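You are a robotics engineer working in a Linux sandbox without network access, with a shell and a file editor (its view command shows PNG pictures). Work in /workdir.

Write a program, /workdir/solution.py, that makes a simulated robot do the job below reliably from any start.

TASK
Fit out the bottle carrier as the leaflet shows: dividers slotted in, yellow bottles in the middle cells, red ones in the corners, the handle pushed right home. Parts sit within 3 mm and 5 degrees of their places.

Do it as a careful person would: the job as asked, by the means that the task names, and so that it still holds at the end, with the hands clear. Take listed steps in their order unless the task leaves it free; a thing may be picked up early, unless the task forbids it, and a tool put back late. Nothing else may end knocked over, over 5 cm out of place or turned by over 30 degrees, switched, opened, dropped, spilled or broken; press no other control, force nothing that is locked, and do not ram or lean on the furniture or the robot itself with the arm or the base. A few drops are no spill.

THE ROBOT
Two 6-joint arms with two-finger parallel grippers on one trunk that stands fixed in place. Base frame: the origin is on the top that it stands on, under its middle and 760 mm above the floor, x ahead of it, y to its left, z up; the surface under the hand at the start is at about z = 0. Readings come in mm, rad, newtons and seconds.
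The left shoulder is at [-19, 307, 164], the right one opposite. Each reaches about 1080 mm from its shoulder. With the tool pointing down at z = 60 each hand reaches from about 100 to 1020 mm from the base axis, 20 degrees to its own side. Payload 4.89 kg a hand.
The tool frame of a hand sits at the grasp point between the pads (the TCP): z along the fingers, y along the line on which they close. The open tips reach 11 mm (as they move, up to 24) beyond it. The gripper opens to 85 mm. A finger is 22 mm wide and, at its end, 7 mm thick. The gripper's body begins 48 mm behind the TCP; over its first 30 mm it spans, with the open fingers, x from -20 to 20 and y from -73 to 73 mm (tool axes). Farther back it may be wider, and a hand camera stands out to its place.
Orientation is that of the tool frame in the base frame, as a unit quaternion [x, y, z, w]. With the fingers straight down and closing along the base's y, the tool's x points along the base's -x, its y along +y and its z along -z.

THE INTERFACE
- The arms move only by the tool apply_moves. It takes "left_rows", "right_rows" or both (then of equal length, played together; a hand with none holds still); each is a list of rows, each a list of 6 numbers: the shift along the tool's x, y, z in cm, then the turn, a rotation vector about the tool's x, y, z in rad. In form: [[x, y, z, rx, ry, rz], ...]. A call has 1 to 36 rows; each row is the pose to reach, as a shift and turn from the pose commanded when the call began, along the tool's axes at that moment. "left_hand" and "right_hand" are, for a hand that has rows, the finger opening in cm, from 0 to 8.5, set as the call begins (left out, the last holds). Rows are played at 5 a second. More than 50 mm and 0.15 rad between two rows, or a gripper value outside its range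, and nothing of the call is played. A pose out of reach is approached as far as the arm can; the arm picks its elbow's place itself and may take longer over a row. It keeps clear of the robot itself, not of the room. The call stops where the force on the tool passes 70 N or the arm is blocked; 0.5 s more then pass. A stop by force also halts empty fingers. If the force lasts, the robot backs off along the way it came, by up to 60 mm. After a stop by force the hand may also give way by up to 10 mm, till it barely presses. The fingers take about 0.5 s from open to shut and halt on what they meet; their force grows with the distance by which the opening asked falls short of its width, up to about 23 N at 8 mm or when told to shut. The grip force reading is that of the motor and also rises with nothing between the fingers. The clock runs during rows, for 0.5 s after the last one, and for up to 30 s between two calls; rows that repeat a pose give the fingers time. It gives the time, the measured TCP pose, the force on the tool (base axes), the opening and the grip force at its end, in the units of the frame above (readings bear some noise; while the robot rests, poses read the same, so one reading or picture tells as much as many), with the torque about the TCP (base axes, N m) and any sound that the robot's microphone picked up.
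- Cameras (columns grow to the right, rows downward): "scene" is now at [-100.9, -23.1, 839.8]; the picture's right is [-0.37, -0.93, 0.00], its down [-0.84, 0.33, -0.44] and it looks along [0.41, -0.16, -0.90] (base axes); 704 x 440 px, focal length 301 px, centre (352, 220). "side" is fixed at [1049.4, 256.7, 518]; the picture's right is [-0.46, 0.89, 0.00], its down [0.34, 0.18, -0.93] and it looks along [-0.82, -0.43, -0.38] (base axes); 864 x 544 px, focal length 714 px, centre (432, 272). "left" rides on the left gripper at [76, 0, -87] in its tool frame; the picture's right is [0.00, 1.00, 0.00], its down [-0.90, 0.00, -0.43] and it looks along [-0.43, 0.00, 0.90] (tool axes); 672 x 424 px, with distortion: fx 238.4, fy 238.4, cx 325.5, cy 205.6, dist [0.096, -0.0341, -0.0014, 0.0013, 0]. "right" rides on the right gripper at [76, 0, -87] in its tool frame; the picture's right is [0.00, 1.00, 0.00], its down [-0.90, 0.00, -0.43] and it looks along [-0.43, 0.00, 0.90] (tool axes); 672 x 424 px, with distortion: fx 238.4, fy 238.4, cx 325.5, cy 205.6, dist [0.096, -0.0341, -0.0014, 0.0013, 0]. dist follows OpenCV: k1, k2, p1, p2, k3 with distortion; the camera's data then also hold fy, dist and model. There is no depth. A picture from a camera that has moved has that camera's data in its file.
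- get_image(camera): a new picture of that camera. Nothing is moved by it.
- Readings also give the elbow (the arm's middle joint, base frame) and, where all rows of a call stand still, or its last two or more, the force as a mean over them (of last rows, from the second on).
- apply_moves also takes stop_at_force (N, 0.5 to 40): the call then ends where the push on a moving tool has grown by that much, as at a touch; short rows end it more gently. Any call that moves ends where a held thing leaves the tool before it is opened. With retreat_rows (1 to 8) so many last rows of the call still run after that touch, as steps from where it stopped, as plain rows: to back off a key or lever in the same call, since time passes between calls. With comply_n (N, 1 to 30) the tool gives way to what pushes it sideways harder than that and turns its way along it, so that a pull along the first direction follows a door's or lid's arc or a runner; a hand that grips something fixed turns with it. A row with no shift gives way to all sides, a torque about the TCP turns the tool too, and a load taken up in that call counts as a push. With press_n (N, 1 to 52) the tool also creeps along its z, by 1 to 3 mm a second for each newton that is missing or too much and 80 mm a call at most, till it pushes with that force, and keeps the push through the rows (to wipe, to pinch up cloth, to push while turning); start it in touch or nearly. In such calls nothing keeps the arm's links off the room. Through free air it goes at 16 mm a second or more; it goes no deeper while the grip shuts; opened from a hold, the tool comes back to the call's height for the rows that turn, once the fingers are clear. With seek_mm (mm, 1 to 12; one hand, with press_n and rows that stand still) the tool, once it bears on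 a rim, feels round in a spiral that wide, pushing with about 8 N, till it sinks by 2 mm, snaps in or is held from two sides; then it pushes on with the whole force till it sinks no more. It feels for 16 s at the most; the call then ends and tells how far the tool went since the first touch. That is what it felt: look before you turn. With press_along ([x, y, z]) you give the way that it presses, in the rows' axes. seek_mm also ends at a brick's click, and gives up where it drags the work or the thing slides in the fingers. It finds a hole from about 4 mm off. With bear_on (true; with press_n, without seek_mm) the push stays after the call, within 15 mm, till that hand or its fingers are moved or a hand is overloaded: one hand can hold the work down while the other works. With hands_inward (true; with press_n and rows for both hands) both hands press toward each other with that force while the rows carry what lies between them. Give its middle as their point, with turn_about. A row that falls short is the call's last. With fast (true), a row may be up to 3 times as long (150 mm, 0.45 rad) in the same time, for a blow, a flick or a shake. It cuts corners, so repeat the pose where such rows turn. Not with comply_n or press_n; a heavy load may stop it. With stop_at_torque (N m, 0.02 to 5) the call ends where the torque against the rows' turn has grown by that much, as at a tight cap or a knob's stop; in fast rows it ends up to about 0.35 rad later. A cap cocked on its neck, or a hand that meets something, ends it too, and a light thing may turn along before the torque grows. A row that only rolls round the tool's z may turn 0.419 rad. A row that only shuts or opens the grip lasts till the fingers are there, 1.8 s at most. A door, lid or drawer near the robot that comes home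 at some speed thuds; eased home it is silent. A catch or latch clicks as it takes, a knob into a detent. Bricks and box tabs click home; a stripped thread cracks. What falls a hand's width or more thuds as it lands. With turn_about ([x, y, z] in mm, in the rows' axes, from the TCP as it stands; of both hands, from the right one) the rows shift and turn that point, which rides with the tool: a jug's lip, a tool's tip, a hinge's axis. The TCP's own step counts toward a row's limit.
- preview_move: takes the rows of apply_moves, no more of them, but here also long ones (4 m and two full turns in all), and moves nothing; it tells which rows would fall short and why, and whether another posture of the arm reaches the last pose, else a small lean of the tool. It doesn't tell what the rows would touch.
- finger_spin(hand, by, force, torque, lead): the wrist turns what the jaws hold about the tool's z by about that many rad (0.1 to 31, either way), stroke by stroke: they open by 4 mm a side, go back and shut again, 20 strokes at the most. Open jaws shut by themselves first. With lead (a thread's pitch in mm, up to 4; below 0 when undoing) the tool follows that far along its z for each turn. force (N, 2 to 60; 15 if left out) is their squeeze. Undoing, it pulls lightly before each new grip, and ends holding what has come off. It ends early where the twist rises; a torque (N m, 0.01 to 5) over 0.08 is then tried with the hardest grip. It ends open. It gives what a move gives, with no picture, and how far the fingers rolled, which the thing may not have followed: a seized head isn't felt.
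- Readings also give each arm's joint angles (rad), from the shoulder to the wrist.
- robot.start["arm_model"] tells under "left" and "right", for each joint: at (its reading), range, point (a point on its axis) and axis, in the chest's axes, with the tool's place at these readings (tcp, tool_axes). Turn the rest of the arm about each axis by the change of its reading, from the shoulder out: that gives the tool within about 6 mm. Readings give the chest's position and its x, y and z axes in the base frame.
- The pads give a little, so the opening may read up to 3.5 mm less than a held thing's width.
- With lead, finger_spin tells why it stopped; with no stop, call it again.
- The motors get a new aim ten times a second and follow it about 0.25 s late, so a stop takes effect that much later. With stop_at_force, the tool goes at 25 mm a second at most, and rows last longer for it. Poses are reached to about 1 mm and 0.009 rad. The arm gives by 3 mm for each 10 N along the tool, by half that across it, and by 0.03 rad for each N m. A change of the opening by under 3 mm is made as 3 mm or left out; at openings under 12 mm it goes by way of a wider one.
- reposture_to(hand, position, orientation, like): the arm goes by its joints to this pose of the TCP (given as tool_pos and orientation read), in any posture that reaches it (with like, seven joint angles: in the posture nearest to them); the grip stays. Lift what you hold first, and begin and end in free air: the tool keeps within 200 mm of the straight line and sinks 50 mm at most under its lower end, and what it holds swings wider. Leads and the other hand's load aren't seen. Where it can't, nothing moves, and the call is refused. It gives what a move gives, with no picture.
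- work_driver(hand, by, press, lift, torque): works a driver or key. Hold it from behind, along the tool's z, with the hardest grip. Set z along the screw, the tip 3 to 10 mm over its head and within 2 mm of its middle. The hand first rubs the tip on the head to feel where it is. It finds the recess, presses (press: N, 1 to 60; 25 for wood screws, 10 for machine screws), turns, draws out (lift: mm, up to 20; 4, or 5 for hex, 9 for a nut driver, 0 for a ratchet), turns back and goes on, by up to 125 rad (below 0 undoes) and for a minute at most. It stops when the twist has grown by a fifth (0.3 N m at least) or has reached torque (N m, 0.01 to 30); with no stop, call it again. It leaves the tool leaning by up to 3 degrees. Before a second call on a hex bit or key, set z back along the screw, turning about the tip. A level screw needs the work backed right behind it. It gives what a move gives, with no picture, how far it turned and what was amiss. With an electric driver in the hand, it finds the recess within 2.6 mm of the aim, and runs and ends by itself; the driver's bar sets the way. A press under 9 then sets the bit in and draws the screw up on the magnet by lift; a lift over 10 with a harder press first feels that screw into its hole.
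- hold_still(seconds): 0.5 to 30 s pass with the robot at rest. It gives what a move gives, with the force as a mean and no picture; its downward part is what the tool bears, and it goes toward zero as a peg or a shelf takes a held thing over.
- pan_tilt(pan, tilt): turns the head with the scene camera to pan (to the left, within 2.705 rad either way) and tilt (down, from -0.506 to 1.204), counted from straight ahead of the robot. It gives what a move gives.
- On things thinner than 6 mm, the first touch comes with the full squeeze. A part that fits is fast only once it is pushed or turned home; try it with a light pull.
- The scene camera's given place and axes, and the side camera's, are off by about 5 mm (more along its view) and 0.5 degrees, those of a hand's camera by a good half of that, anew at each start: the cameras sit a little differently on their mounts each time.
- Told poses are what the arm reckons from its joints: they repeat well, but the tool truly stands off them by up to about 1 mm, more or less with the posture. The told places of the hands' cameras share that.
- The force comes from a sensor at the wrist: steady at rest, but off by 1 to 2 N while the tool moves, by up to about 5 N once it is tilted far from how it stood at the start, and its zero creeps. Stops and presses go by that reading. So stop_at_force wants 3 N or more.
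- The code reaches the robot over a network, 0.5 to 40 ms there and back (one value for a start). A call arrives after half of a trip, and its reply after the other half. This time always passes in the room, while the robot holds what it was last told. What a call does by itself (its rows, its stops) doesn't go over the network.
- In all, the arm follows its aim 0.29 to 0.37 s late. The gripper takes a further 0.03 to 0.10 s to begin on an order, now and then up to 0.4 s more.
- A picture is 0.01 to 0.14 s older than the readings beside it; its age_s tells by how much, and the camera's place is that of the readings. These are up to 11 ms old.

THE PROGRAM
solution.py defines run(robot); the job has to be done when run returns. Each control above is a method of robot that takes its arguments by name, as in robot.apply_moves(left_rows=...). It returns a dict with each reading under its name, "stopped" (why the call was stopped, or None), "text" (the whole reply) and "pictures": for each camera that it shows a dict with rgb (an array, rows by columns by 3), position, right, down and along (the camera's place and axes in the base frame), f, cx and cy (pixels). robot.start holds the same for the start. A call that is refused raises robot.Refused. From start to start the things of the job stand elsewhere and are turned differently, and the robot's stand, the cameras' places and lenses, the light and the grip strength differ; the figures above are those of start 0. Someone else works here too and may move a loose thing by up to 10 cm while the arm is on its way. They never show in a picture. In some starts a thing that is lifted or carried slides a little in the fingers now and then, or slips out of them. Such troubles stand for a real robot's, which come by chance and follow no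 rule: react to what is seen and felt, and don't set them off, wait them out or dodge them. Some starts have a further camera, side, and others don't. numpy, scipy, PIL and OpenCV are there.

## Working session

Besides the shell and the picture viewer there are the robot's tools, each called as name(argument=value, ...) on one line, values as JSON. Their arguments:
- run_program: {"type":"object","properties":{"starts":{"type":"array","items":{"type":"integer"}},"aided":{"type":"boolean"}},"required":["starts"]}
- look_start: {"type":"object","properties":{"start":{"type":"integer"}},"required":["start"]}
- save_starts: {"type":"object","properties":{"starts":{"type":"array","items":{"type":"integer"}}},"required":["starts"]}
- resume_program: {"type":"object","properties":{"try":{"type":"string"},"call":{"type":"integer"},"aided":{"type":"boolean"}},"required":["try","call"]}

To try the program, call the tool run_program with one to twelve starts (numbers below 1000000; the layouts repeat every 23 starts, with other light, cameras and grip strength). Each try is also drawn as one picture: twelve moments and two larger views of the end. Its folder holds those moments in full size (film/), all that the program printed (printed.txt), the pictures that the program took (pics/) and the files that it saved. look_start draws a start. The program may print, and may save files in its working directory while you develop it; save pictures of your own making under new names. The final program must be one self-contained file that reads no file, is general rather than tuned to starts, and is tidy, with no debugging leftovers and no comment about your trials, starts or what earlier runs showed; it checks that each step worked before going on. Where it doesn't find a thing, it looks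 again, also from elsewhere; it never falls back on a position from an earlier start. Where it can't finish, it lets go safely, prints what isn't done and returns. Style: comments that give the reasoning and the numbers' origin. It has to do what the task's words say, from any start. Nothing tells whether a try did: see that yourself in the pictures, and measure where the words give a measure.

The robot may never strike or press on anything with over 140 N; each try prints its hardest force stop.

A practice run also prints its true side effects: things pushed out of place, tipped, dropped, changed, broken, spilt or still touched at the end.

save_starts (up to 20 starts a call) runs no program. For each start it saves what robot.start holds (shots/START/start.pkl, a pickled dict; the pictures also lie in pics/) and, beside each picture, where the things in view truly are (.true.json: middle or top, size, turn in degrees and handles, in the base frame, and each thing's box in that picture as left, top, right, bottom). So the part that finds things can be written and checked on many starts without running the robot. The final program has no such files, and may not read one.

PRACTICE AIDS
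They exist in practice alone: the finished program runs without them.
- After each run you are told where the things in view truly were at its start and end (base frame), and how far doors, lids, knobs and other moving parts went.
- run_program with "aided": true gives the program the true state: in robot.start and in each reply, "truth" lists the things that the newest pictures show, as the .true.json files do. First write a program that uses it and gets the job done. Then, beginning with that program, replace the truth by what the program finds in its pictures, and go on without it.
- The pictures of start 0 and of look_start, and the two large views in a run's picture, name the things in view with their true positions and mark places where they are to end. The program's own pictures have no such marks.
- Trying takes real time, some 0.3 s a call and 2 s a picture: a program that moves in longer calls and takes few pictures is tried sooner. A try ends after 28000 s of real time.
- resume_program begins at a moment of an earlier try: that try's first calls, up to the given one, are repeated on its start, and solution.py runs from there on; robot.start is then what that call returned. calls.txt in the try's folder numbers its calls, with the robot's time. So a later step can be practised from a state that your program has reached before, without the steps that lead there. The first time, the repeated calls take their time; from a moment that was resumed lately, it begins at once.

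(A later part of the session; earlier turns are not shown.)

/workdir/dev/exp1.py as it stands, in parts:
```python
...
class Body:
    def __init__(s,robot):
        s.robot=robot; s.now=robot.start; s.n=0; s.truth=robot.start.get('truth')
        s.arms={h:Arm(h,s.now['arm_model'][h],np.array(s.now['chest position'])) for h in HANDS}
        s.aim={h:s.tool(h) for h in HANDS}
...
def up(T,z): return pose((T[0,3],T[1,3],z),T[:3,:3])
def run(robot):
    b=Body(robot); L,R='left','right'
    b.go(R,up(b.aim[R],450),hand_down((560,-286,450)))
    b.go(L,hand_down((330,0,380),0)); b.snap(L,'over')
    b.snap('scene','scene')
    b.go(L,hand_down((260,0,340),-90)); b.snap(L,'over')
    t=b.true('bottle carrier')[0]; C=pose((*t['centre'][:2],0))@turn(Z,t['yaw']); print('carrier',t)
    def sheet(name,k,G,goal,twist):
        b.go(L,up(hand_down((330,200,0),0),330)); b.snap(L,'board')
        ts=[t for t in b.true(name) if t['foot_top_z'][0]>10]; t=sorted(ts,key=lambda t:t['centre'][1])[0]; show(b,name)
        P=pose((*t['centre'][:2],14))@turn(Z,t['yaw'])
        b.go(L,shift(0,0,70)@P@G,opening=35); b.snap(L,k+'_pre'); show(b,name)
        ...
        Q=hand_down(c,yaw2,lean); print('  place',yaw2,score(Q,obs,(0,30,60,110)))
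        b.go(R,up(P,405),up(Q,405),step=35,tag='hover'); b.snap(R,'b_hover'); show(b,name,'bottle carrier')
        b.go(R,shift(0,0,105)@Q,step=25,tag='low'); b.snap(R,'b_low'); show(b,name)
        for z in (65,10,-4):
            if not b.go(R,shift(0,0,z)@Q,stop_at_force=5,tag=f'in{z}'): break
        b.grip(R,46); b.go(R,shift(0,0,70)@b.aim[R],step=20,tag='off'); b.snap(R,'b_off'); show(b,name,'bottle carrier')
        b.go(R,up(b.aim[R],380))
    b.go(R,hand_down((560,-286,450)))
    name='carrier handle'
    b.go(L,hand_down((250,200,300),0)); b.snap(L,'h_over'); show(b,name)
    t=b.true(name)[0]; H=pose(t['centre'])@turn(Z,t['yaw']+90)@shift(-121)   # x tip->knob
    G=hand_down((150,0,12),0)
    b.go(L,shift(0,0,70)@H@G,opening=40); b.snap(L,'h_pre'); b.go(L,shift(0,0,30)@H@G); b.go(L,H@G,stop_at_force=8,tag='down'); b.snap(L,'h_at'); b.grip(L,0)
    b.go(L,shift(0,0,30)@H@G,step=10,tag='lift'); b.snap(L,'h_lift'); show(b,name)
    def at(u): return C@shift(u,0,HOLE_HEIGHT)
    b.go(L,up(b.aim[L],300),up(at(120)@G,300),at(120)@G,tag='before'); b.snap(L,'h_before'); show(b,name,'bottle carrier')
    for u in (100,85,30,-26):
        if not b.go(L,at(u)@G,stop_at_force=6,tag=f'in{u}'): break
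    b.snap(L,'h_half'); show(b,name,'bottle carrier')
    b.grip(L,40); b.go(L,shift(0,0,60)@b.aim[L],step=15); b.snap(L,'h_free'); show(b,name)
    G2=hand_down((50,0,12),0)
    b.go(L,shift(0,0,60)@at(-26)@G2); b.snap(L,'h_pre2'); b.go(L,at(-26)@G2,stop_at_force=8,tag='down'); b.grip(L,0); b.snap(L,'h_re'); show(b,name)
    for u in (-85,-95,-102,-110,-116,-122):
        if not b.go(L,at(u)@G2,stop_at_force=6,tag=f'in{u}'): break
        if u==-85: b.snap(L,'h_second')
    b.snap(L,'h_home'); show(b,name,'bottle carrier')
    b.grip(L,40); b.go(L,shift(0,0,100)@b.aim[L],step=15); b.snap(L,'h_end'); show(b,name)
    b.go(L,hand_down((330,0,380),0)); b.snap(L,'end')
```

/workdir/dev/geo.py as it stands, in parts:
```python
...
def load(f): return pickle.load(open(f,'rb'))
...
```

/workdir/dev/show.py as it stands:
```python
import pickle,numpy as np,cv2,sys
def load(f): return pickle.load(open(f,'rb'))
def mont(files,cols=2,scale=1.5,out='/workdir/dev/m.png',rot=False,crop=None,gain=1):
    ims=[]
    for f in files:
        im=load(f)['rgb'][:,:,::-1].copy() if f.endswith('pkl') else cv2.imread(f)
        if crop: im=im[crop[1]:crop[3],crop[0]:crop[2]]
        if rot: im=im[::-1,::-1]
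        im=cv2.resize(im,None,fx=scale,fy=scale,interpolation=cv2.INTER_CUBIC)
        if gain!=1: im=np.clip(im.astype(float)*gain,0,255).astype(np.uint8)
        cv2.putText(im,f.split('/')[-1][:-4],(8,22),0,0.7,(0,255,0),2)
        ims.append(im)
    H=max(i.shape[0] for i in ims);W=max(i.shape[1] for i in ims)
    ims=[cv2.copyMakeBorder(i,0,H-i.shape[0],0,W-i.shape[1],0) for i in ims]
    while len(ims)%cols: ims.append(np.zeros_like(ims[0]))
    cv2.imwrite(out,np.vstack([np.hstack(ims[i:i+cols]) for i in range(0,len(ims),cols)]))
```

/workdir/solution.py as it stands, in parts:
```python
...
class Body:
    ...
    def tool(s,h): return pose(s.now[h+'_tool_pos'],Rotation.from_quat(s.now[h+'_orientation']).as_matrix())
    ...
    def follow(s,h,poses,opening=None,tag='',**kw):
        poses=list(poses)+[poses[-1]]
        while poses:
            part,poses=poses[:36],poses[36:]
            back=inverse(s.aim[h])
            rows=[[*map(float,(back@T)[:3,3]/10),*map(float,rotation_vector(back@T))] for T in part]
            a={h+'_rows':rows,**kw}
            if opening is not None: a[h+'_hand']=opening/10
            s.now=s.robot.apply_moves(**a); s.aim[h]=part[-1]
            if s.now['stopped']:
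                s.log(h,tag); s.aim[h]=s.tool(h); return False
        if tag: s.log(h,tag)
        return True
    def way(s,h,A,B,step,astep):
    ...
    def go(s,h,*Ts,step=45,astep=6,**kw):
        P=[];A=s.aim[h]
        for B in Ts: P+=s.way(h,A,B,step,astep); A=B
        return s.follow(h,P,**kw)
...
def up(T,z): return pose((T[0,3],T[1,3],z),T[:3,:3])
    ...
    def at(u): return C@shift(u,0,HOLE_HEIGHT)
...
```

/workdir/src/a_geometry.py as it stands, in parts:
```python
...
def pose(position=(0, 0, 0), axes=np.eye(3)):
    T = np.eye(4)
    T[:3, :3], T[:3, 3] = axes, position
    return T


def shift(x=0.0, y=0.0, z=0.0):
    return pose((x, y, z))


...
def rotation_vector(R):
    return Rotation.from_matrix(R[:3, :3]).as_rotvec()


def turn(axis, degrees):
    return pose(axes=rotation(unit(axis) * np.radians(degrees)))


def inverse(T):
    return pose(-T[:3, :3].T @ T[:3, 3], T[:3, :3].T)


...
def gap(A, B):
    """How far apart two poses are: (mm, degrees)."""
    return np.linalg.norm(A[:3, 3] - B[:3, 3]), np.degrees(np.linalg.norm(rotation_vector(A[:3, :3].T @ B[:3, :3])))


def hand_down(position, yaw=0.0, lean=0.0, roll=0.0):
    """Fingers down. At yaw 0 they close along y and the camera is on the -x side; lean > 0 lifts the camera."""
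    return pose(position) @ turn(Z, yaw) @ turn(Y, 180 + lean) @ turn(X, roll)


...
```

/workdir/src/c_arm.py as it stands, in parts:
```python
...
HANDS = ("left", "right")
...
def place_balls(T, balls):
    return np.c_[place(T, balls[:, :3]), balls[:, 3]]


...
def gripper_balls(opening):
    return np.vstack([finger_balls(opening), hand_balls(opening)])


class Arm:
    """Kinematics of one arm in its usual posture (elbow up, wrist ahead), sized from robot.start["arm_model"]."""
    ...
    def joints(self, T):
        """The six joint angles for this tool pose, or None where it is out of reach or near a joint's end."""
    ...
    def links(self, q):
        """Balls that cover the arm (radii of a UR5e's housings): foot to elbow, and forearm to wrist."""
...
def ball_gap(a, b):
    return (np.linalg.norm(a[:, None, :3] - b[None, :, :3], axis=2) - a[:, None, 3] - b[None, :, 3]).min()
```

```bash
cd /workdir/runs/006_start12; cut -c1-140 printed.txt | sed 's/stopped in row/STOP/' | sed -n '88,126p'; grep -m1 -o "stopped in row.*" printed.txt; cd /workdir; python3 - <<'E'
s=open('dev/exp1.py').read()
head=s[:s.index('def run(robot):')]
tail=s[s.index("    name='carrier handle'"):]
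tail=tail.replace("G=hand_down((150,0,12),0)","G=hand_down((150,0,13),180,-20)").replace("G2=hand_down((50,0,12),0)","G2=hand_down((50,0,12),180,0)").replace("hand_down((250,200,300),0)","hand_down((250,200,300),0)")
head=head.replace("s.arms={h:Arm(h,s.now['arm_model'][h],np.array(s.now['chest position'])) for h in HANDS}","print(list(s.now)); am=s.now.get('arm_model') or ARM; s.arms={h:Arm(h,am[h],np.array(s.now['chest position'])) for h in HANDS}")
import pickle
am=pickle.load(open('shots/12/start.pkl','rb'))['arm_model']
open('dev/exp2.py','w').write(f'ARM={am!r}\n'+head+"def run(robot):\n    b=Body(robot); L,R='left','right'\n    C=pose((225,-17,0))@turn(Z,-90)\n"+tail)
E
cat src/a_geometry.py src/b_parts.py src/c_arm.py dev/exp2.py > solution.py; python3 - <<'E'
exec(open('/workdir/solution.py').read())
A=Arm('left',ARM['left'],np.array([0,0,164.]))
H=pose((163,254,31))@turn(Z,178+90)@shift(-121)
for yaw,lean in((180,-20),(180,20),(0,20),(0,-20)):
    T=H@hand_down((150,0,13),yaw,lean); print(yaw,lean,T[:3,2].round(2),T[:3,0].round(2),A.joints(T))
E
```

```text
     small yellow bottle [([317.0, -375.0, 97.0], -90.0, 0), ([223.0, -199.0, 97.0], -90.0, 0)]
down       t156.2 p[223.1, -197.8, 177.1] e[0.1, 1.2, 0.1] r[-0.1, -0.1, 0.1] F[0.2, 0.2, 0.4] M[-0.03, 0.03, 0.01] w52.1 g0.2  
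grip       t157.9 p[222.9, -197.9, 177.2] e[-0.1, 1.1, 0.2] r[-0.1, -0.1, 0.1] F[0.4, -0.2, 0.6] M[0.01, 0.08, 0.01] w26.7 g41.0  
lift       t159.8 p[222.7, -198.1, 201.8] e[-0.3, 0.9, -0.2] r[-0.1, -0.1, 0.1] F[0.4, 0.1, -3.7] M[-0.01, 0.06, 0.0] w26.7 g41.6  
     small yellow bottle [([317.0, -375.0, 97.0], -90.0, 0), ([223.0, -199.0, 121.0], -90.0, 0)]
  place -45 34.0
hover      t164.5 p[258.2, -15.8, 404.4] e[0.2, 1.2, -0.6] r[-0.0, 0.3, 0.1] F[0.6, 0.0, -3.8] M[0.01, 0.08, -0.01] w26.7 g41.5  
     small yellow bottle [([317.0, -375.0, 97.0], -90.0, 0), ([258.0, -16.0, 324.0], -90.0, 1)]
     bottle carrier [([225.0, -17.0, 110.0], -90.0, 0)]
low        t167.1 p[258.6, -16.2, 275.6] e[0.6, 0.8, -0.4] r[-0.0, 0.3, 0.1] F[0.2, 0.1, -3.2] M[0.0, 0.02, 0.01] w26.7 g41.3  
     small yellow bottle [([317.0, -375.0, 97.0], -90.0, 0), ([258.0, -16.0, 195.0], -90.0, 1)]
in65       t169.6 p[258.4, -16.0, 235.6] e[0.4, 1.0, -0.4] r[-0.0, 0.3, 0.1] F[0.6, 0.3, -3.7] M[-0.06, 0.07, 0.0] w26.7 g41.8  
in10       t172.6 p[258.4, -16.0, 180.6] e[0.4, 1.0, -0.4] r[-0.0, 0.3, 0.1] F[-0.2, 0.3, -3.2] M[-0.03, -0.03, 0.01] w26.7 g41.6  
in-4       t174.0 p[258.8, -15.5, 171.3] e[0.8, 1.5, 4.3] r[0.0, 0.1, 0.1] F[0.2, 0.4, -2.4] M[-0.02, 0.01, 0.02] w26.7 g41.9 STOP
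grip       t175.6 p[258.8, -15.5, 171.2] e[0.0, 0.0, -0.1] r[0.0, 0.1, -0.0] F[0.4, 0.5, 0.5] M[-0.05, 0.06, 0.02] w46.5 g0.1  
off        t177.9 p[258.6, -15.8, 241.2] e[-0.2, -0.3, -0.1] r[0.0, 0.0, 0.0] F[0.6, 0.5, -0.3] M[-0.07, 0.08, -0.02] w46.5 g0.0  
     small yellow bottle [([317.0, -375.0, 97.0], -90.0, 0), ([258.0, -15.0, 91.0], -90.0, 0)]
     bottle carrier [([225.0, -17.0, 110.0], -90.0, 0)]
     small yellow bottle [([317.0, -375.0, 97.0], -90.0, 0), ([258.0, -15.0, 91.0], -90.0, 0)]
bottle [317.0, -375.0, 97.0] 25 60 25.246129704485348
     small yellow bottle [([317.0, -375.0, 97.0], -90.0, 0), ([258.0, -15.0, 91.0], -90.0, 0)]
down       t193.9 p[316.9, -375.4, 176.7] e[-0.1, -0.4, -0.3] r[0.0, 0.2, 0.1] F[-2.7, 1.0, 1.6] M[0.01, -0.4, 0.19] w52.5 g0.0  
grip       t195.6 p[316.9, -375.2, 177.0] e[-0.1, -0.2, 0.0] r[0.1, 0.1, 0.1] F[-2.7, 2.1, 2.3] M[-0.01, -0.26, 0.16] w26.7 g42.0  
lift       t197.4 p[316.3, -374.9, 201.8] e[-0.7, 0.1, -0.2] r[0.0, 0.2, -0.0] F[-1.9, 1.1, -3.0] M[-0.04, -0.3, 0.15] w26.7 g41.6  
     small yellow bottle [([316.0, -374.0, 121.0], -90.0, 0), ([258.0, -15.0, 91.0], -90.0, 0)]
  place -180 26.697291700716477
hover      t207.4 p[192.3, -17.4, 404.7] e[0.3, -0.4, -0.3] r[-0.1, 0.2, -0.1] F[2.6, 1.5, -4.4] M[-0.18, 0.29, -0.06] w26.7 g41.7  
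     small yellow bottle [([192.0, -18.0, 324.0], 30.0, 0), ([258.0, -15.0, 91.0], -90.0, 0)]
     bottle carrier [([225.0, -17.0, 110.0], -90.0, 0)]
low        t210.1 p[191.9, -17.4, 276.1] e[-0.1, -0.4, 0.1] r[-0.1, 0.2, -0.1] F[2.5, 1.7, -4.2] M[-0.22, 0.3, -0.06] w26.7 g41.9  
     small yellow bottle [([192.0, -17.0, 196.0], 30.0, 0), ([258.0, -15.0, 91.0], -90.0, 0)]
in65       t212.5 p[192.4, -16.9, 236.8] e[0.4, 0.1, 0.8] r[-0.1, 0.2, -0.1] F[2.3, 1.7, -4.0] M[-0.22, 0.29, -0.07] w26.7 g42.2  
in10       t215.6 p[192.0, -17.1, 181.2] e[0.0, -0.1, 0.2] r[-0.1, 0.2, -0.1] F[2.7, 1.3, -4.6] M[-0.16, 0.3, -0.04] w26.7 g41.8  
in-4       t216.9 p[192.6, -17.3, 171.1] e[0.6, -0.3, 4.1] r[-0.1, 0.0, -0.1] F[2.6, 1.4, -2.9] M[-0.17, 0.31, -0.06] w26.7 g41.1 stopped in
grip       t218.6 p[192.6, -17.3, 171.0] e[0.0, 0.0, -0.1] r[0.0, 0.0, 0.0] F[2.6, 1.5, -0.2] M[-0.19, 0.32, -0.05] w45.9 g0.1  
off        t220.8 p[192.6, -17.0, 240.8] e[0.0, 0.3, -0.3] r[0.0, 0.0, 0.0] F[2.2, 1.4, -0.6] M[-0.17, 0.24, -0.06] w45.9 g0.0  
     small yellow bottle [([192.0, -17.0, 91.0], 30.0, 0), ([258.0, -15.0, 91.0], -90.0, 0)]
     bottle carrier [([225.0, -17.0, 110.0], -90.0, 0)]
     small red bottle [([317.0, -287.0, 97.0], -107.0, 0), ([317.0, -199.0, 97.0], -73.0, 0), ([223.0, -375.0, 97.0], -107.0, 0), ([223.0, -
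stopped in row 3 (left hand): the force on the tool changed by as much as was asked; the commanded pose now lies on the row's line, as far along as the tool got 
180 -20 [ 0.01  0.34 -0.94] [-0.03 -0.94 -0.34] [ 0.75624838 -0.25949223  2.62563204  2.1302513   1.83053693  2.32308762]
180 20 [-0.01 -0.34 -0.94] [-0.03 -0.94  0.34] None
0 20 [ 0.01  0.34 -0.94] [0.03 0.94 0.34] [ 0.75624838 -0.25949223  2.62563204  2.1302513   1.83053693 -0.81850503]
0 -20 [-0.01 -0.34 -0.94] [ 0.03  0.94 -0.34] None
```

```bash
cd /workdir; sed -i 's/G=hand_down((150,0,13),180,-20)/G=hand_down((150,0,13),0,30)/; s/G2=hand_down((50,0,12),180,0)/G2=hand_down((50,0,12),180,0)/' dev/exp2.py; cat src/a_geometry.py src/b_parts.py src/c_arm.py dev/exp2.py > solution.py
```

```text
(no output)
```

resume_program(try="runs/006_start12", call=229, aided=true)

```text
start 12: the program crashed; ended at 428 s after 10 calls; force stops 0; side effects: carrier handle is still touched; picture: runs/007_start12/film.png
truly, at the start (base frame, mm): long divider middle [390.0, 248.0, 52.0], turned -92.0 degrees; short divider middle [267.0, 262.0, 60.0], turned -2.0 degrees; short divider middle [265.0, 172.0, 60.0], turned -2.0 degrees; carrier handle middle [163.0, 254.0, 31.0], turned 178.0 degrees; small red bottle middle [317.0, -287.0, 97.0], turned -107.0 degrees; small yellow bottle middle [317.0, -375.0, 97.0], turned -90.0 degrees; small red bottle middle [317.0, -199.0, 97.0], turned -73.0 degrees; small red bottle middle [223.0, -375.0, 97.0], turned -107.0 degrees; small yellow bottle middle [223.0, -199.0, 97.0], turned -90.0 degrees; small red bottle middle [223.0, -287.0, 97.0], turned -73.0 degrees; bottle carrier leaflet middle [546.0, -378.0, 133.0], turned -92.0 degrees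; glass middle [606.0, 222.0, 45.0], turned 173.0 degrees; water carafe middle [610.0, 328.0, 105.0], turned 180.0 degrees; bottle board middle [270.0, -287.0, 7.0], turned -90.0 degrees; divider board middle [285.0, 251.0, 19.0], turned -92.0 degrees; bottle carrier middle [225.0, -17.0, 110.0], turned -90.0 degrees
truly, at the end (base frame, mm): long divider middle [226.0, -17.0, 46.0], turned -90.0 degrees; short divider middle [226.0, 16.0, 54.0], turned 0.0 degrees; short divider middle [226.0, -50.0, 54.0], turned 0.0 degrees; carrier handle middle [163.0, 254.0, 61.0], turned 178.0 degrees; small red bottle middle [192.0, -83.0, 91.0], turned 13.0 degrees; small yellow bottle middle [192.0, -17.0, 91.0], turned 30.0 degrees; small red bottle middle [258.0, -83.0, 91.0], turned -28.0 degrees; small red bottle middle [192.0, 50.0, 91.0], turned 133.0 degrees; small yellow bottle middle [258.0, -15.0, 91.0], turned -90.0 degrees; small red bottle middle [258.0, 50.0, 91.0], turned -103.0 degrees; divider board middle [285.0, 251.0, 19.0], turned -92.0 degrees; bottle carrier middle [225.0, -17.0, 110.0], turned -90.0 degrees; bottle carrier leaflet middle [546.0, -378.0, 133.0], turned -92.0 degrees; glass middle [606.0, 222.0, 45.0], turned 173.0 degrees
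['stopped', 'text', 't', 'left_tool_pos', 'left_orientation', 'left_force', 'left_torque', 'left_width', 'left_grip_force', 'left_joint angles', 'left_elbow', 'right_tool_pos', 'right_orientation', 'right_force', 'right_torque', 'right_width', 'right_grip_force', 'right_joint angles', 'right_elbow', "left joints allow a turn about the tool's z of", 'chest position', 'chest axes', 'head pan, tilt', 'truth', 'pictures', 'arm_model']
     carrier handle [([163.0, 254.0, 31.0], 178.0, 90)]
down       t424.1 p[162.0, 225.4, 44.0] e[0.0, 0.4, 0.0] r[-0.3, -0.0, -0.1] F[-0.1, -0.2, -0.5] M[0.09, -0.01, 0.04] w39.9 g0.0  
grip       t425.8 p[161.9, 225.4, 44.0] e[-0.1, 0.4, 0.0] r[-0.3, -0.0, -0.1] F[-0.2, -0.4, -0.6] M[0.14, -0.02, 0.05] w15.5 g41.5  
lift       t427.8 p[162.1, 225.3, 74.4] e[0.1, 0.3, 0.4] r[-0.3, -0.0, -0.1] F[-0.1, 0.4, -0.9] M[0.01, 0.0, 0.01] w15.5 g41.9  
     carrier handle [([163.0, 254.0, 61.0], 178.0, 90)]
Traceback (most recent call last):
  File "solution.py", line 350, in run
    b.go(L,up(b.aim[L],300),up(at(120)@G,300),at(120)@G,tag='before'); b.snap(L,'h_before'); show(b,name,'bottle carrier')
    ~~~~^^^^^^^^^^^^^^^^^^^^^^^^^^^^^^^^^^^^^^^^^^^^^^^^^^^^^^^^^^^^^
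  File "solution.py", line 329, in go
    for B in Ts: P+=s.way(h,A,B,step,astep); A=B
                    ~~~~~^^^^^^^^^^^^^^^^^^
  File "solution.py", line 318, in way
    d,a=gap(A,B); a=max(a,np.degrees(abs(qa[5]-qb[5])))
                                               ~~^^^
TypeError: 'NoneType' object is not subscriptable
```

```bash
cd /workdir; sed -i 's/G=hand_down((150,0,13),0,30)/G=hand_down((150,0,13),0,15)/; s/up(b.aim\[L\],300),up(at(120)@G,300)/up(b.aim[L],270),up(at(120)@G,270)/' dev/exp2.py; cat src/a_geometry.py src/b_parts.py src/c_arm.py dev/exp2.py > solution.py;  python3 - <<'E'
exec(open('/workdir/solution.py').read())
A=Arm('left',ARM['left'],np.array([0,0,164.]))
H=pose((163,254,31))@turn(Z,178+90)@shift(-121)
C=pose((225,-17,0))@turn(Z,-90)
G=hand_down((150,0,13),0,15)
print(A.joints(H@G),A.joints(C@shift(120,0,257)@G),A.joints(C@shift(-26,0,260)@hand_down((50,0,12),180,0)),A.joints(C@shift(-120,0,200)@hand_down((50,0,12),180,0)))
E
```

```text
[ 0.69465921 -0.33629967  2.67101151  2.17193315  1.77675359 -0.89418462] [ 1.18851962  0.75144791  0.68280595  1.19058573  1.66749521 -0.37042775] [ 0.94984753 -0.03282539  1.79545541  1.76263002  1.57079633  2.52064386] [ 0.80874673 -0.21881501  2.11368731  1.8948723   1.57079633  2.37954306]
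```

resume_program(try="runs/006_start12", call=229, aided=true)

```text
start 12: the program ran to its end; ended at 482 s after 39 calls; force stops 0; side effects: none; picture: runs/008_start12/film.png
truly, at the start (base frame, mm): long divider middle [390.0, 248.0, 52.0], turned -92.0 degrees; short divider middle [267.0, 262.0, 60.0], turned -2.0 degrees; short divider middle [265.0, 172.0, 60.0], turned -2.0 degrees; carrier handle middle [163.0, 254.0, 31.0], turned 178.0 degrees; small red bottle middle [317.0, -287.0, 97.0], turned -107.0 degrees; small yellow bottle middle [317.0, -375.0, 97.0], turned -90.0 degrees; small red bottle middle [317.0, -199.0, 97.0], turned -73.0 degrees; small red bottle middle [223.0, -375.0, 97.0], turned -107.0 degrees; small yellow bottle middle [223.0, -199.0, 97.0], turned -90.0 degrees; small red bottle middle [223.0, -287.0, 97.0], turned -73.0 degrees; bottle carrier leaflet middle [546.0, -378.0, 133.0], turned -92.0 degrees; glass middle [606.0, 222.0, 45.0], turned 173.0 degrees; water carafe middle [610.0, 328.0, 105.0], turned 180.0 degrees; bottle board middle [270.0, -287.0, 7.0], turned -90.0 degrees; divider board middle [285.0, 251.0, 19.0], turned -92.0 degrees; bottle carrier middle [225.0, -17.0, 110.0], turned -90.0 degrees
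truly, at the end (base frame, mm): long divider middle [226.0, -17.0, 46.0], turned -90.0 degrees; short divider middle [226.0, 16.0, 54.0], turned 0.0 degrees; short divider middle [226.0, -50.0, 54.0], turned 0.0 degrees; carrier handle middle [215.0, -32.0, 228.0], turned 180.0 degrees; small red bottle middle [192.0, -83.0, 91.0], turned 13.0 degrees; small yellow bottle middle [192.0, -17.0, 91.0], turned 30.0 degrees; small red bottle middle [258.0, -83.0, 91.0], turned -28.0 degrees; small red bottle middle [192.0, 50.0, 91.0], turned 133.0 degrees; small yellow bottle middle [258.0, -15.0, 91.0], turned -90.0 degrees; small red bottle middle [258.0, 50.0, 91.0], turned -103.0 degrees; bottle carrier leaflet middle [546.0, -378.0, 133.0], turned -92.0 degrees; bottle carrier middle [225.0, -17.0, 110.0], turned -90.0 degrees
before     t433.2 p[214.1, -206.8, 270.8] e[-10.9, 80.2, 57.8] r[-0.0, -0.1, -0.5] F[0.3, 0.5, -0.8] M[-0.04, 0.04, 0.04] w15.5 g41.6  
     carrier handle [([215.0, -178.0, 258.0], 179.0, 90)]
     bottle carrier [([225.0, -17.0, 110.0], -90.0, 0)]
in100      t434.9 p[214.0, -186.7, 271.0] e[-11.0, 80.3, 58.0] r[-0.1, -0.1, -0.4] F[0.4, -0.7, -0.9] M[0.12, 0.06, 0.04] w15.5 g41.3  
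in85       t436.3 p[214.7, -171.8, 270.9] e[-10.3, 80.2, 57.9] r[-0.1, -0.1, -0.4] F[0.1, -0.2, -0.8] M[0.05, 0.01, 0.02] w15.5 g41.8  
in30       t439.4 p[214.9, -117.1, 270.3] e[-10.1, 79.9, 57.3] r[-0.1, -0.1, -0.4] F[0.0, -0.8, -0.1] M[0.11, 0.0, 0.02] w15.5 g42.0  
in-26      t442.4 p[214.8, -60.8, 270.5] e[-10.2, 80.2, 57.5] r[-0.1, -0.1, -0.4] F[-0.2, 0.1, -0.2] M[-0.01, -0.04, 0.02] w15.5 g42.3  
     carrier handle [([215.0, -32.0, 257.0], 179.0, 90)]
     bottle carrier [([225.0, -17.0, 110.0], -90.0, 0)]
grip       t444.1 p[214.8, -60.8, 270.5] e[-10.2, 80.2, 57.5] r[-0.1, -0.1, -0.4] F[0.0, 0.0, -0.1] M[0.03, 0.0, 0.02] w39.9 g0.0  
     carrier handle [([215.0, -32.0, 228.0], 180.0, 90)]
down       t460.3 p[215.9, 38.8, 269.4] e[-9.1, 79.8, 57.4] r[-0.0, 0.2, -0.3] F[0.5, -0.4, 0.2] M[0.06, 0.06, 0.02] w39.9 g0.2  
grip       t461.9 p[215.9, 38.8, 269.3] e[-9.1, 79.8, 57.3] r[-0.0, 0.2, -0.3] F[0.0, -0.2, 0.4] M[0.03, 0.01, 0.0] w0.0 g32.0  
     carrier handle [([215.0, -32.0, 228.0], 180.0, 90)]
in-85      t465.1 p[216.3, 97.7, 268.9] e[-8.7, 79.7, 56.9] r[-0.0, 0.2, -0.3] F[0.2, -0.7, 0.1] M[0.1, 0.03, 0.0] w0.0 g32.2  
in-95      t466.4 p[216.5, 107.9, 268.8] e[-8.5, 79.9, 56.8] r[-0.0, 0.2, -0.3] F[-0.2, -0.3, 0.4] M[0.05, -0.04, 0.0] w0.0 g32.1  
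in-102     t467.6 p[216.0, 115.0, 268.9] e[-9.0, 80.0, 56.9] r[-0.0, 0.2, -0.3] F[0.3, -0.3, -0.7] M[0.04, 0.04, 0.0] w0.0 g32.5  
in-110     t468.9 p[216.1, 123.0, 268.8] e[-8.9, 80.0, 56.8] r[-0.0, 0.2, -0.3] F[0.5, -0.6, 0.0] M[0.09, 0.08, -0.01] w0.0 g32.3  
in-116     t470.1 p[216.9, 128.8, 268.9] e[-8.1, 79.8, 56.9] r[-0.0, 0.0, -0.3] F[0.2, -0.8, 0.0] M[0.11, 0.02, -0.01] w0.0 g31.8  
in-122     t471.3 p[216.7, 135.2, 268.6] e[-8.3, 80.2, 56.6] r[-0.0, 0.2, -0.3] F[0.7, -0.4, 0.0] M[0.06, 0.08, 0.01] w0.0 g32.4  
     carrier handle [([215.0, -32.0, 228.0], 180.0, 90)]
     bottle carrier [([225.0, -17.0, 110.0], -90.0, 0)]
grip       t473.2 p[216.8, 135.2, 269.5] e[-8.2, 80.2, 57.5] r[-0.0, 0.2, -0.3] F[0.5, -0.2, -0.5] M[0.03, 0.06, 0.01] w39.9 g0.1  
     carrier handle [([215.0, -32.0, 228.0], 180.0, 90)]
```

```bash
cd /workdir; python3 - <<'E'
s=open('dev/exp2.py').read()
s=s.replace("""            if s.now['stopped']:""","""            if gap(s.tool(h),s.aim[h])[0]>6 and not s.now['stopped']:
                print('SHORT',[l for l in s.now['text'].split('\\n') if not l.startswith(('left_','right_','chest','head'))],s.now['right_joint angles'],s.now['left_joint angles']); s.aim[h]=s.tool(h); return False
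            if s.now['stopped']:""")
s=s.replace("""    b.go(L,up(b.aim[L],270),up(at(120)@G,270),at(120)@G,tag='before');""","""    b.go(L,up(b.aim[L],270)); 
    back=inverse(b.aim[L]); rows=[[*map(float,(back@T)[:3,3]/10),*map(float,rotation_vector(back@T))] for T in b.way(L,b.aim[L],up(at(120)@G,270),45,6)]
    r=robot.preview_move(left_rows=rows); print(r)
    b.go(L,up(at(120)@G,270),tag='try')
    b.go(R,hand_down((250,-330,650)),tag='park'); print(b.now['right_joint angles'])
    b.go(L,up(at(120)@G,270),at(120)@G,tag='before');""")
open('dev/exp2.py','w').write(s)
E
cat src/a_geometry.py src/b_parts.py src/c_arm.py dev/exp2.py > solution.py; python3 - <<'E'
exec(open('/workdir/solution.py').read())
A=Arm('right',ARM['right'],np.array([0,0,164.]))
for p in [(560,-286,450),(250,-330,650),(250,-286,650),(200,-286,700),(330,-420,600)]: print(p,A.joints(hand_down(p)))
E
```

```text
(560, -286, 450) [7.47672884e-05 5.16475671e-02 1.25176008e+00 1.30340765e+00
 1.57079633e+00 7.47672884e-05]
(250, -330, 650) [-0.24847925 -0.35911332  0.92870971  0.5695964   1.57079633 -0.24847925]
(250, -286, 650) [ 1.96744345e-04 -3.13456143e-01  9.12658148e-01  5.99202005e-01
  1.57079633e+00  1.96744345e-04]
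(200, -286, 700) [ 2.66994593e-04 -2.42135387e-01  6.12672818e-01  3.70537432e-01
  1.57079633e+00  2.66994593e-04]
(330, -420, 600) [-0.51916788 -0.3416229   1.12566856  0.78404566  1.57079633 -0.51916788]
```

```bash
cd /workdir; sed -i "s/b.go(R,hand_down((250,-330,650)),tag='park')/b.go(R,hand_down((560,-286,600)),hand_down((400,-286,730),0,-60),tag='park')/" dev/exp2.py; cat src/a_geometry.py src/b_parts.py src/c_arm.py dev/exp2.py > solution.py; python3 - <<'E'
exec(open('/workdir/solution.py').read())
A=Arm('right',ARM['right'],np.array([0,0,164.]));B=Arm('left',ARM['left'],np.array([0,0,164.]))
print(A.joints(hand_down((400,-286,730),0,-60)),A.joints(hand_down((560,-286,600))))
T=hand_down((214,-206.8,270.8),-90,15); l=np.vstack([*B.links(B.joints(T)),place_balls(T,gripper_balls(16))])
print(ball_gap(l,np.vstack(A.links(A.joints(hand_down((560,-286,450)))))))
E
```

```text
[ 2.86625555e-04 -5.66512517e-01  1.47260289e+00  1.95328790e+00
  1.57104455e+00  1.43312780e-04] [7.47672884e-05 2.73134333e-01 5.42233443e-01 8.15367776e-01
 1.57079633e+00 7.47672884e-05]
35.584662255291164
```

resume_program(try="runs/006_start12", call=229, aided=true)

```text
start 12: the program ran to its end; ended at 487 s after 43 calls; force stops 0; side effects: none; picture: runs/009_start12/film.png
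truly, at the start (base frame, mm): long divider middle [390.0, 248.0, 52.0], turned -92.0 degrees; short divider middle [267.0, 262.0, 60.0], turned -2.0 degrees; short divider middle [265.0, 172.0, 60.0], turned -2.0 degrees; carrier handle middle [163.0, 254.0, 31.0], turned 178.0 degrees; small red bottle middle [317.0, -287.0, 97.0], turned -107.0 degrees; small yellow bottle middle [317.0, -375.0, 97.0], turned -90.0 degrees; small red bottle middle [317.0, -199.0, 97.0], turned -73.0 degrees; small red bottle middle [223.0, -375.0, 97.0], turned -107.0 degrees; small yellow bottle middle [223.0, -199.0, 97.0], turned -90.0 degrees; small red bottle middle [223.0, -287.0, 97.0], turned -73.0 degrees; bottle carrier leaflet middle [546.0, -378.0, 133.0], turned -92.0 degrees; glass middle [606.0, 222.0, 45.0], turned 173.0 degrees; water carafe middle [610.0, 328.0, 105.0], turned 180.0 degrees; bottle board middle [270.0, -287.0, 7.0], turned -90.0 degrees; divider board middle [285.0, 251.0, 19.0], turned -92.0 degrees; bottle carrier middle [225.0, -17.0, 110.0], turned -90.0 degrees
truly, at the end (base frame, mm): long divider middle [226.0, -17.0, 46.0], turned -90.0 degrees; short divider middle [226.0, 16.0, 54.0], turned 0.0 degrees; short divider middle [226.0, -50.0, 54.0], turned 0.0 degrees; carrier handle middle [226.0, -166.0, 130.0], turned 102.0 degrees; small red bottle middle [192.0, -83.0, 91.0], turned 13.0 degrees; small yellow bottle middle [192.0, -17.0, 91.0], turned 30.0 degrees; small red bottle middle [258.0, -83.0, 91.0], turned -28.0 degrees; small red bottle middle [192.0, 50.0, 91.0], turned 133.0 degrees; small yellow bottle middle [258.0, -15.0, 91.0], turned -90.0 degrees; small red bottle middle [258.0, 50.0, 91.0], turned -103.0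 degrees; bottle carrier middle [225.0, -17.0, 110.0], turned -90.0 degrees; bottle carrier leaflet middle [546.0, -378.0, 133.0], turned -92.0 degrees
 1.677, -0.405]
     carrier handle [([215.0, -178.0, 258.0], 178.0, 90)]
     bottle carrier [([225.0, -17.0, 110.0], -90.0, 0)]
in100      t439.8 p[224.9, -266.8, 213.5] e[-0.1, 0.2, 0.5] r[0.3, 0.0, -0.0] F[0.1, 0.7, 2.2] M[0.26, 0.04, 0.05] w15.5 g41.5  
in85       t441.2 p[225.7, -252.5, 213.7] e[0.7, -0.5, 0.7] r[0.2, 0.1, 0.0] F[0.2, -1.0, 1.2] M[0.25, 0.07, 0.05] w15.5 g41.6  
in30       t444.3 p[225.2, -198.0, 213.9] e[0.2, -1.0, 0.9] r[0.2, 0.1, 0.0] F[-0.2, -3.3, 3.0] M[0.35, -0.02, 0.01] w15.5 g41.6  
in-26      t446.7 p[224.6, -161.6, 215.1] e[-0.4, -20.6, 2.1] r[-0.0, 0.0, -0.0] F[0.6, 0.4, -0.3] M[-0.04, 0.11, 0.04] w15.5 g41.6 stopped in row 3 (left hand): the force on the tool changed by as much as was asked; the commanded pose now lies on the row's line, as far along as the tool got 
     carrier handle [([225.0, -140.0, 220.0], 108.0, 128)]
     bottle carrier [([225.0, -17.0, 110.0], -90.0, 0)]
grip       t448.4 p[224.7, -161.8, 216.3] e[0.1, -0.2, 1.2] r[-0.2, 0.0, 0.0] F[0.4, 0.2, 0.1] M[-0.02, 0.07, 0.04] w39.9 g0.0  
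     carrier handle [([226.0, -166.0, 130.0], 102.0, 159)]
down       t464.9 p[225.6, -41.8, 213.3] e[0.6, -0.8, 1.3] r[0.2, 0.1, -0.2] F[0.4, -0.3, 0.2] M[0.05, 0.07, 0.01] w39.9 g0.0  
grip       t466.6 p[225.5, -41.8, 213.2] e[0.5, -0.8, 1.2] r[0.2, 0.1, -0.2] F[0.7, -0.6, 0.2] M[0.08, 0.11, 0.0] w0.0 g32.8  
     carrier handle [([226.0, -166.0, 130.0], 102.0, 159)]
in-85      t469.8 p[225.8, 17.6, 212.5] e[0.8, -0.4, 0.5] r[0.2, 0.1, -0.2] F[0.5, -0.8, -0.1] M[0.12, 0.06, 0.0] w0.0 g33.1  
in-95      t471.1 p[225.6, 27.5, 213.3] e[0.6, -0.5, 1.3] r[0.2, 0.1, -0.2] F[0.3, -0.4, 0.0] M[0.06, 0.04, 0.0] w0.0 g33.5  
in-102     t472.3 p[225.4, 34.5, 213.1] e[0.4, -0.5, 1.1] r[0.2, 0.0, -0.2] F[0.5, -0.9, 0.4] M[0.12, 0.06, 0.01] w0.0 g32.2  
in-110     t473.5 p[225.2, 42.6, 212.9] e[0.2, -0.4, 0.9] r[0.3, 0.0, -0.2] F[-0.2, -0.5, 0.8] M[0.06, -0.04, 0.0] w0.0 g32.9  
in-116     t474.8 p[225.1, 48.8, 212.8] e[0.1, -0.2, 0.8] r[0.3, 0.0, -0.2] F[-0.1, -0.9, 0.4] M[0.13, -0.02, 0.0] w0.0 g32.9  
in-122     t476.0 p[226.0, 54.6, 212.8] e[1.0, -0.4, 0.8] r[0.2, 0.0, -0.2] F[-0.5, -0.1, 0.3] M[0.02, -0.08, -0.01] w0.0 g33.0  
     carrier handle [([226.0, -166.0, 130.0], 102.0, 159)]
     bottle carrier [([225.0, -17.0, 110.0], -90.0, 0)]
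grip       t477.9 p[226.0, 54.6, 212.8] e[1.0, -0.4, 0.8] r[0.3, 0.0, -0.2] F[-0.5, -0.3, 0.2] M[0.04, -0.08, -0.01] w39.9 g0.2  
     carrier handle [([226.0, -166.0, 130.0], 102.0, 159)]
```

```bash
cd /workdir/runs/009_start12; cut -c1-700 printed.txt | sed -n '6,13p'; cd ../../dev; python3 -c "
from show import *
import glob
f=sorted(glob.glob('../runs/009_start12/*.pkl'));print(f)
mont([f[i] for i in (1,3,4,5)],rot=True,scale=1.2)"
```

```text
     carrier handle [([163.0, 254.0, 61.0], 178.0, 90)]
{'stopped': None, 'text': 'left hand would fall short: row 15, 16, 17, 18, 19 (row 15: the arm would meet the other arm; short by 21.0 mm and 0.0 rad; no clear posture reaches the last pose from here; it does with the tool turned by [-0.262, 0.0, 0.0] rad about the base axes)', 'left hand would fall short': 'row 15, 16, 17, 18, 19 (row 15: the arm would meet the other arm; short by 21.0 mm and 0.0 rad; no clear posture reaches the last pose from here; it does with the tool turned by [-0.262, 0.0, 0.0] rad about the base axes)', 'truth': [{'name': 'long divider', 'centre': [226.0, -17.0, 46.0], 'size': [191.0, 6.0, 75.0], 'yaw': -90.0, 'tilt': 0, 'foot_top_z': [8.0, 83.0]}, {'name': 'short di
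SHORT ['t: 433.9', 'left hand out of reach, approached as far as the arm can: row 15 (row 15: the arm would meet the other arm; short by 21.0 mm and 0.0 rad)', "left joints allow a turn about the tool's z of: [2.618, -3.316]"] [-0.002, 0.052, 0.0, 1.253, 1.304, 1.567, -0.002] [1.162, 0.501, 0.0, 1.091, 1.353, 1.677, -0.405]
SHORT ['t: 434.7', 'right hand out of reach, approached as far as the arm can: row 1 (row 1: the arm would meet the other arm; short by 8.0 mm and 0.0 rad)', "right joints allow a turn about the tool's z of: [2.967, -2.967]"] [-0.002, 0.052, 0.0, 1.253, 1.304, 1.567, -0.002] [1.162, 0.501, 0.0, 1.091, 1.353, 1.677, -0.405]
[-0.002, 0.052, 0.0, 1.253, 1.304, 1.567, -0.002]
SHORT ['t: 435.6', 'left hand out of reach, approached as far as the arm can: row 1 (row 1: the arm would meet the other arm; short by 13.0 mm and 0.0 rad)', "left joints allow a turn about the tool's z of: [2.618, -3.316]"] [-0.002, 0.052, 0.0, 1.253, 1.304, 1.567, -0.002] [1.162, 0.501, 0.0, 1.091, 1.353, 1.677, -0.405]
     carrier handle [([215.0, -178.0, 258.0], 178.0, 90)]
     bottle carrier [([225.0, -17.0, 110.0], -90.0, 0)]
['../runs/009_start12/001_h_over.pkl', '../runs/009_start12/002_h_pre.pkl', '../runs/009_start12/003_h_at.pkl', '../runs/009_start12/004_h_lift.pkl', '../runs/009_start12/005_h_before.pkl', '../runs/009_start12/006_h_half.pkl', '../runs/009_start12/007_h_free.pkl', '../runs/009_start12/008_h_pre2.pkl', '../runs/009_start12/009_h_re.pkl', '../runs/009_start12/010_h_second.pkl', '../runs/009_start12/011_h_home.pkl', '../runs/009_start12/012_h_end.pkl', '../runs/009_start12/013_end.pkl']
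```

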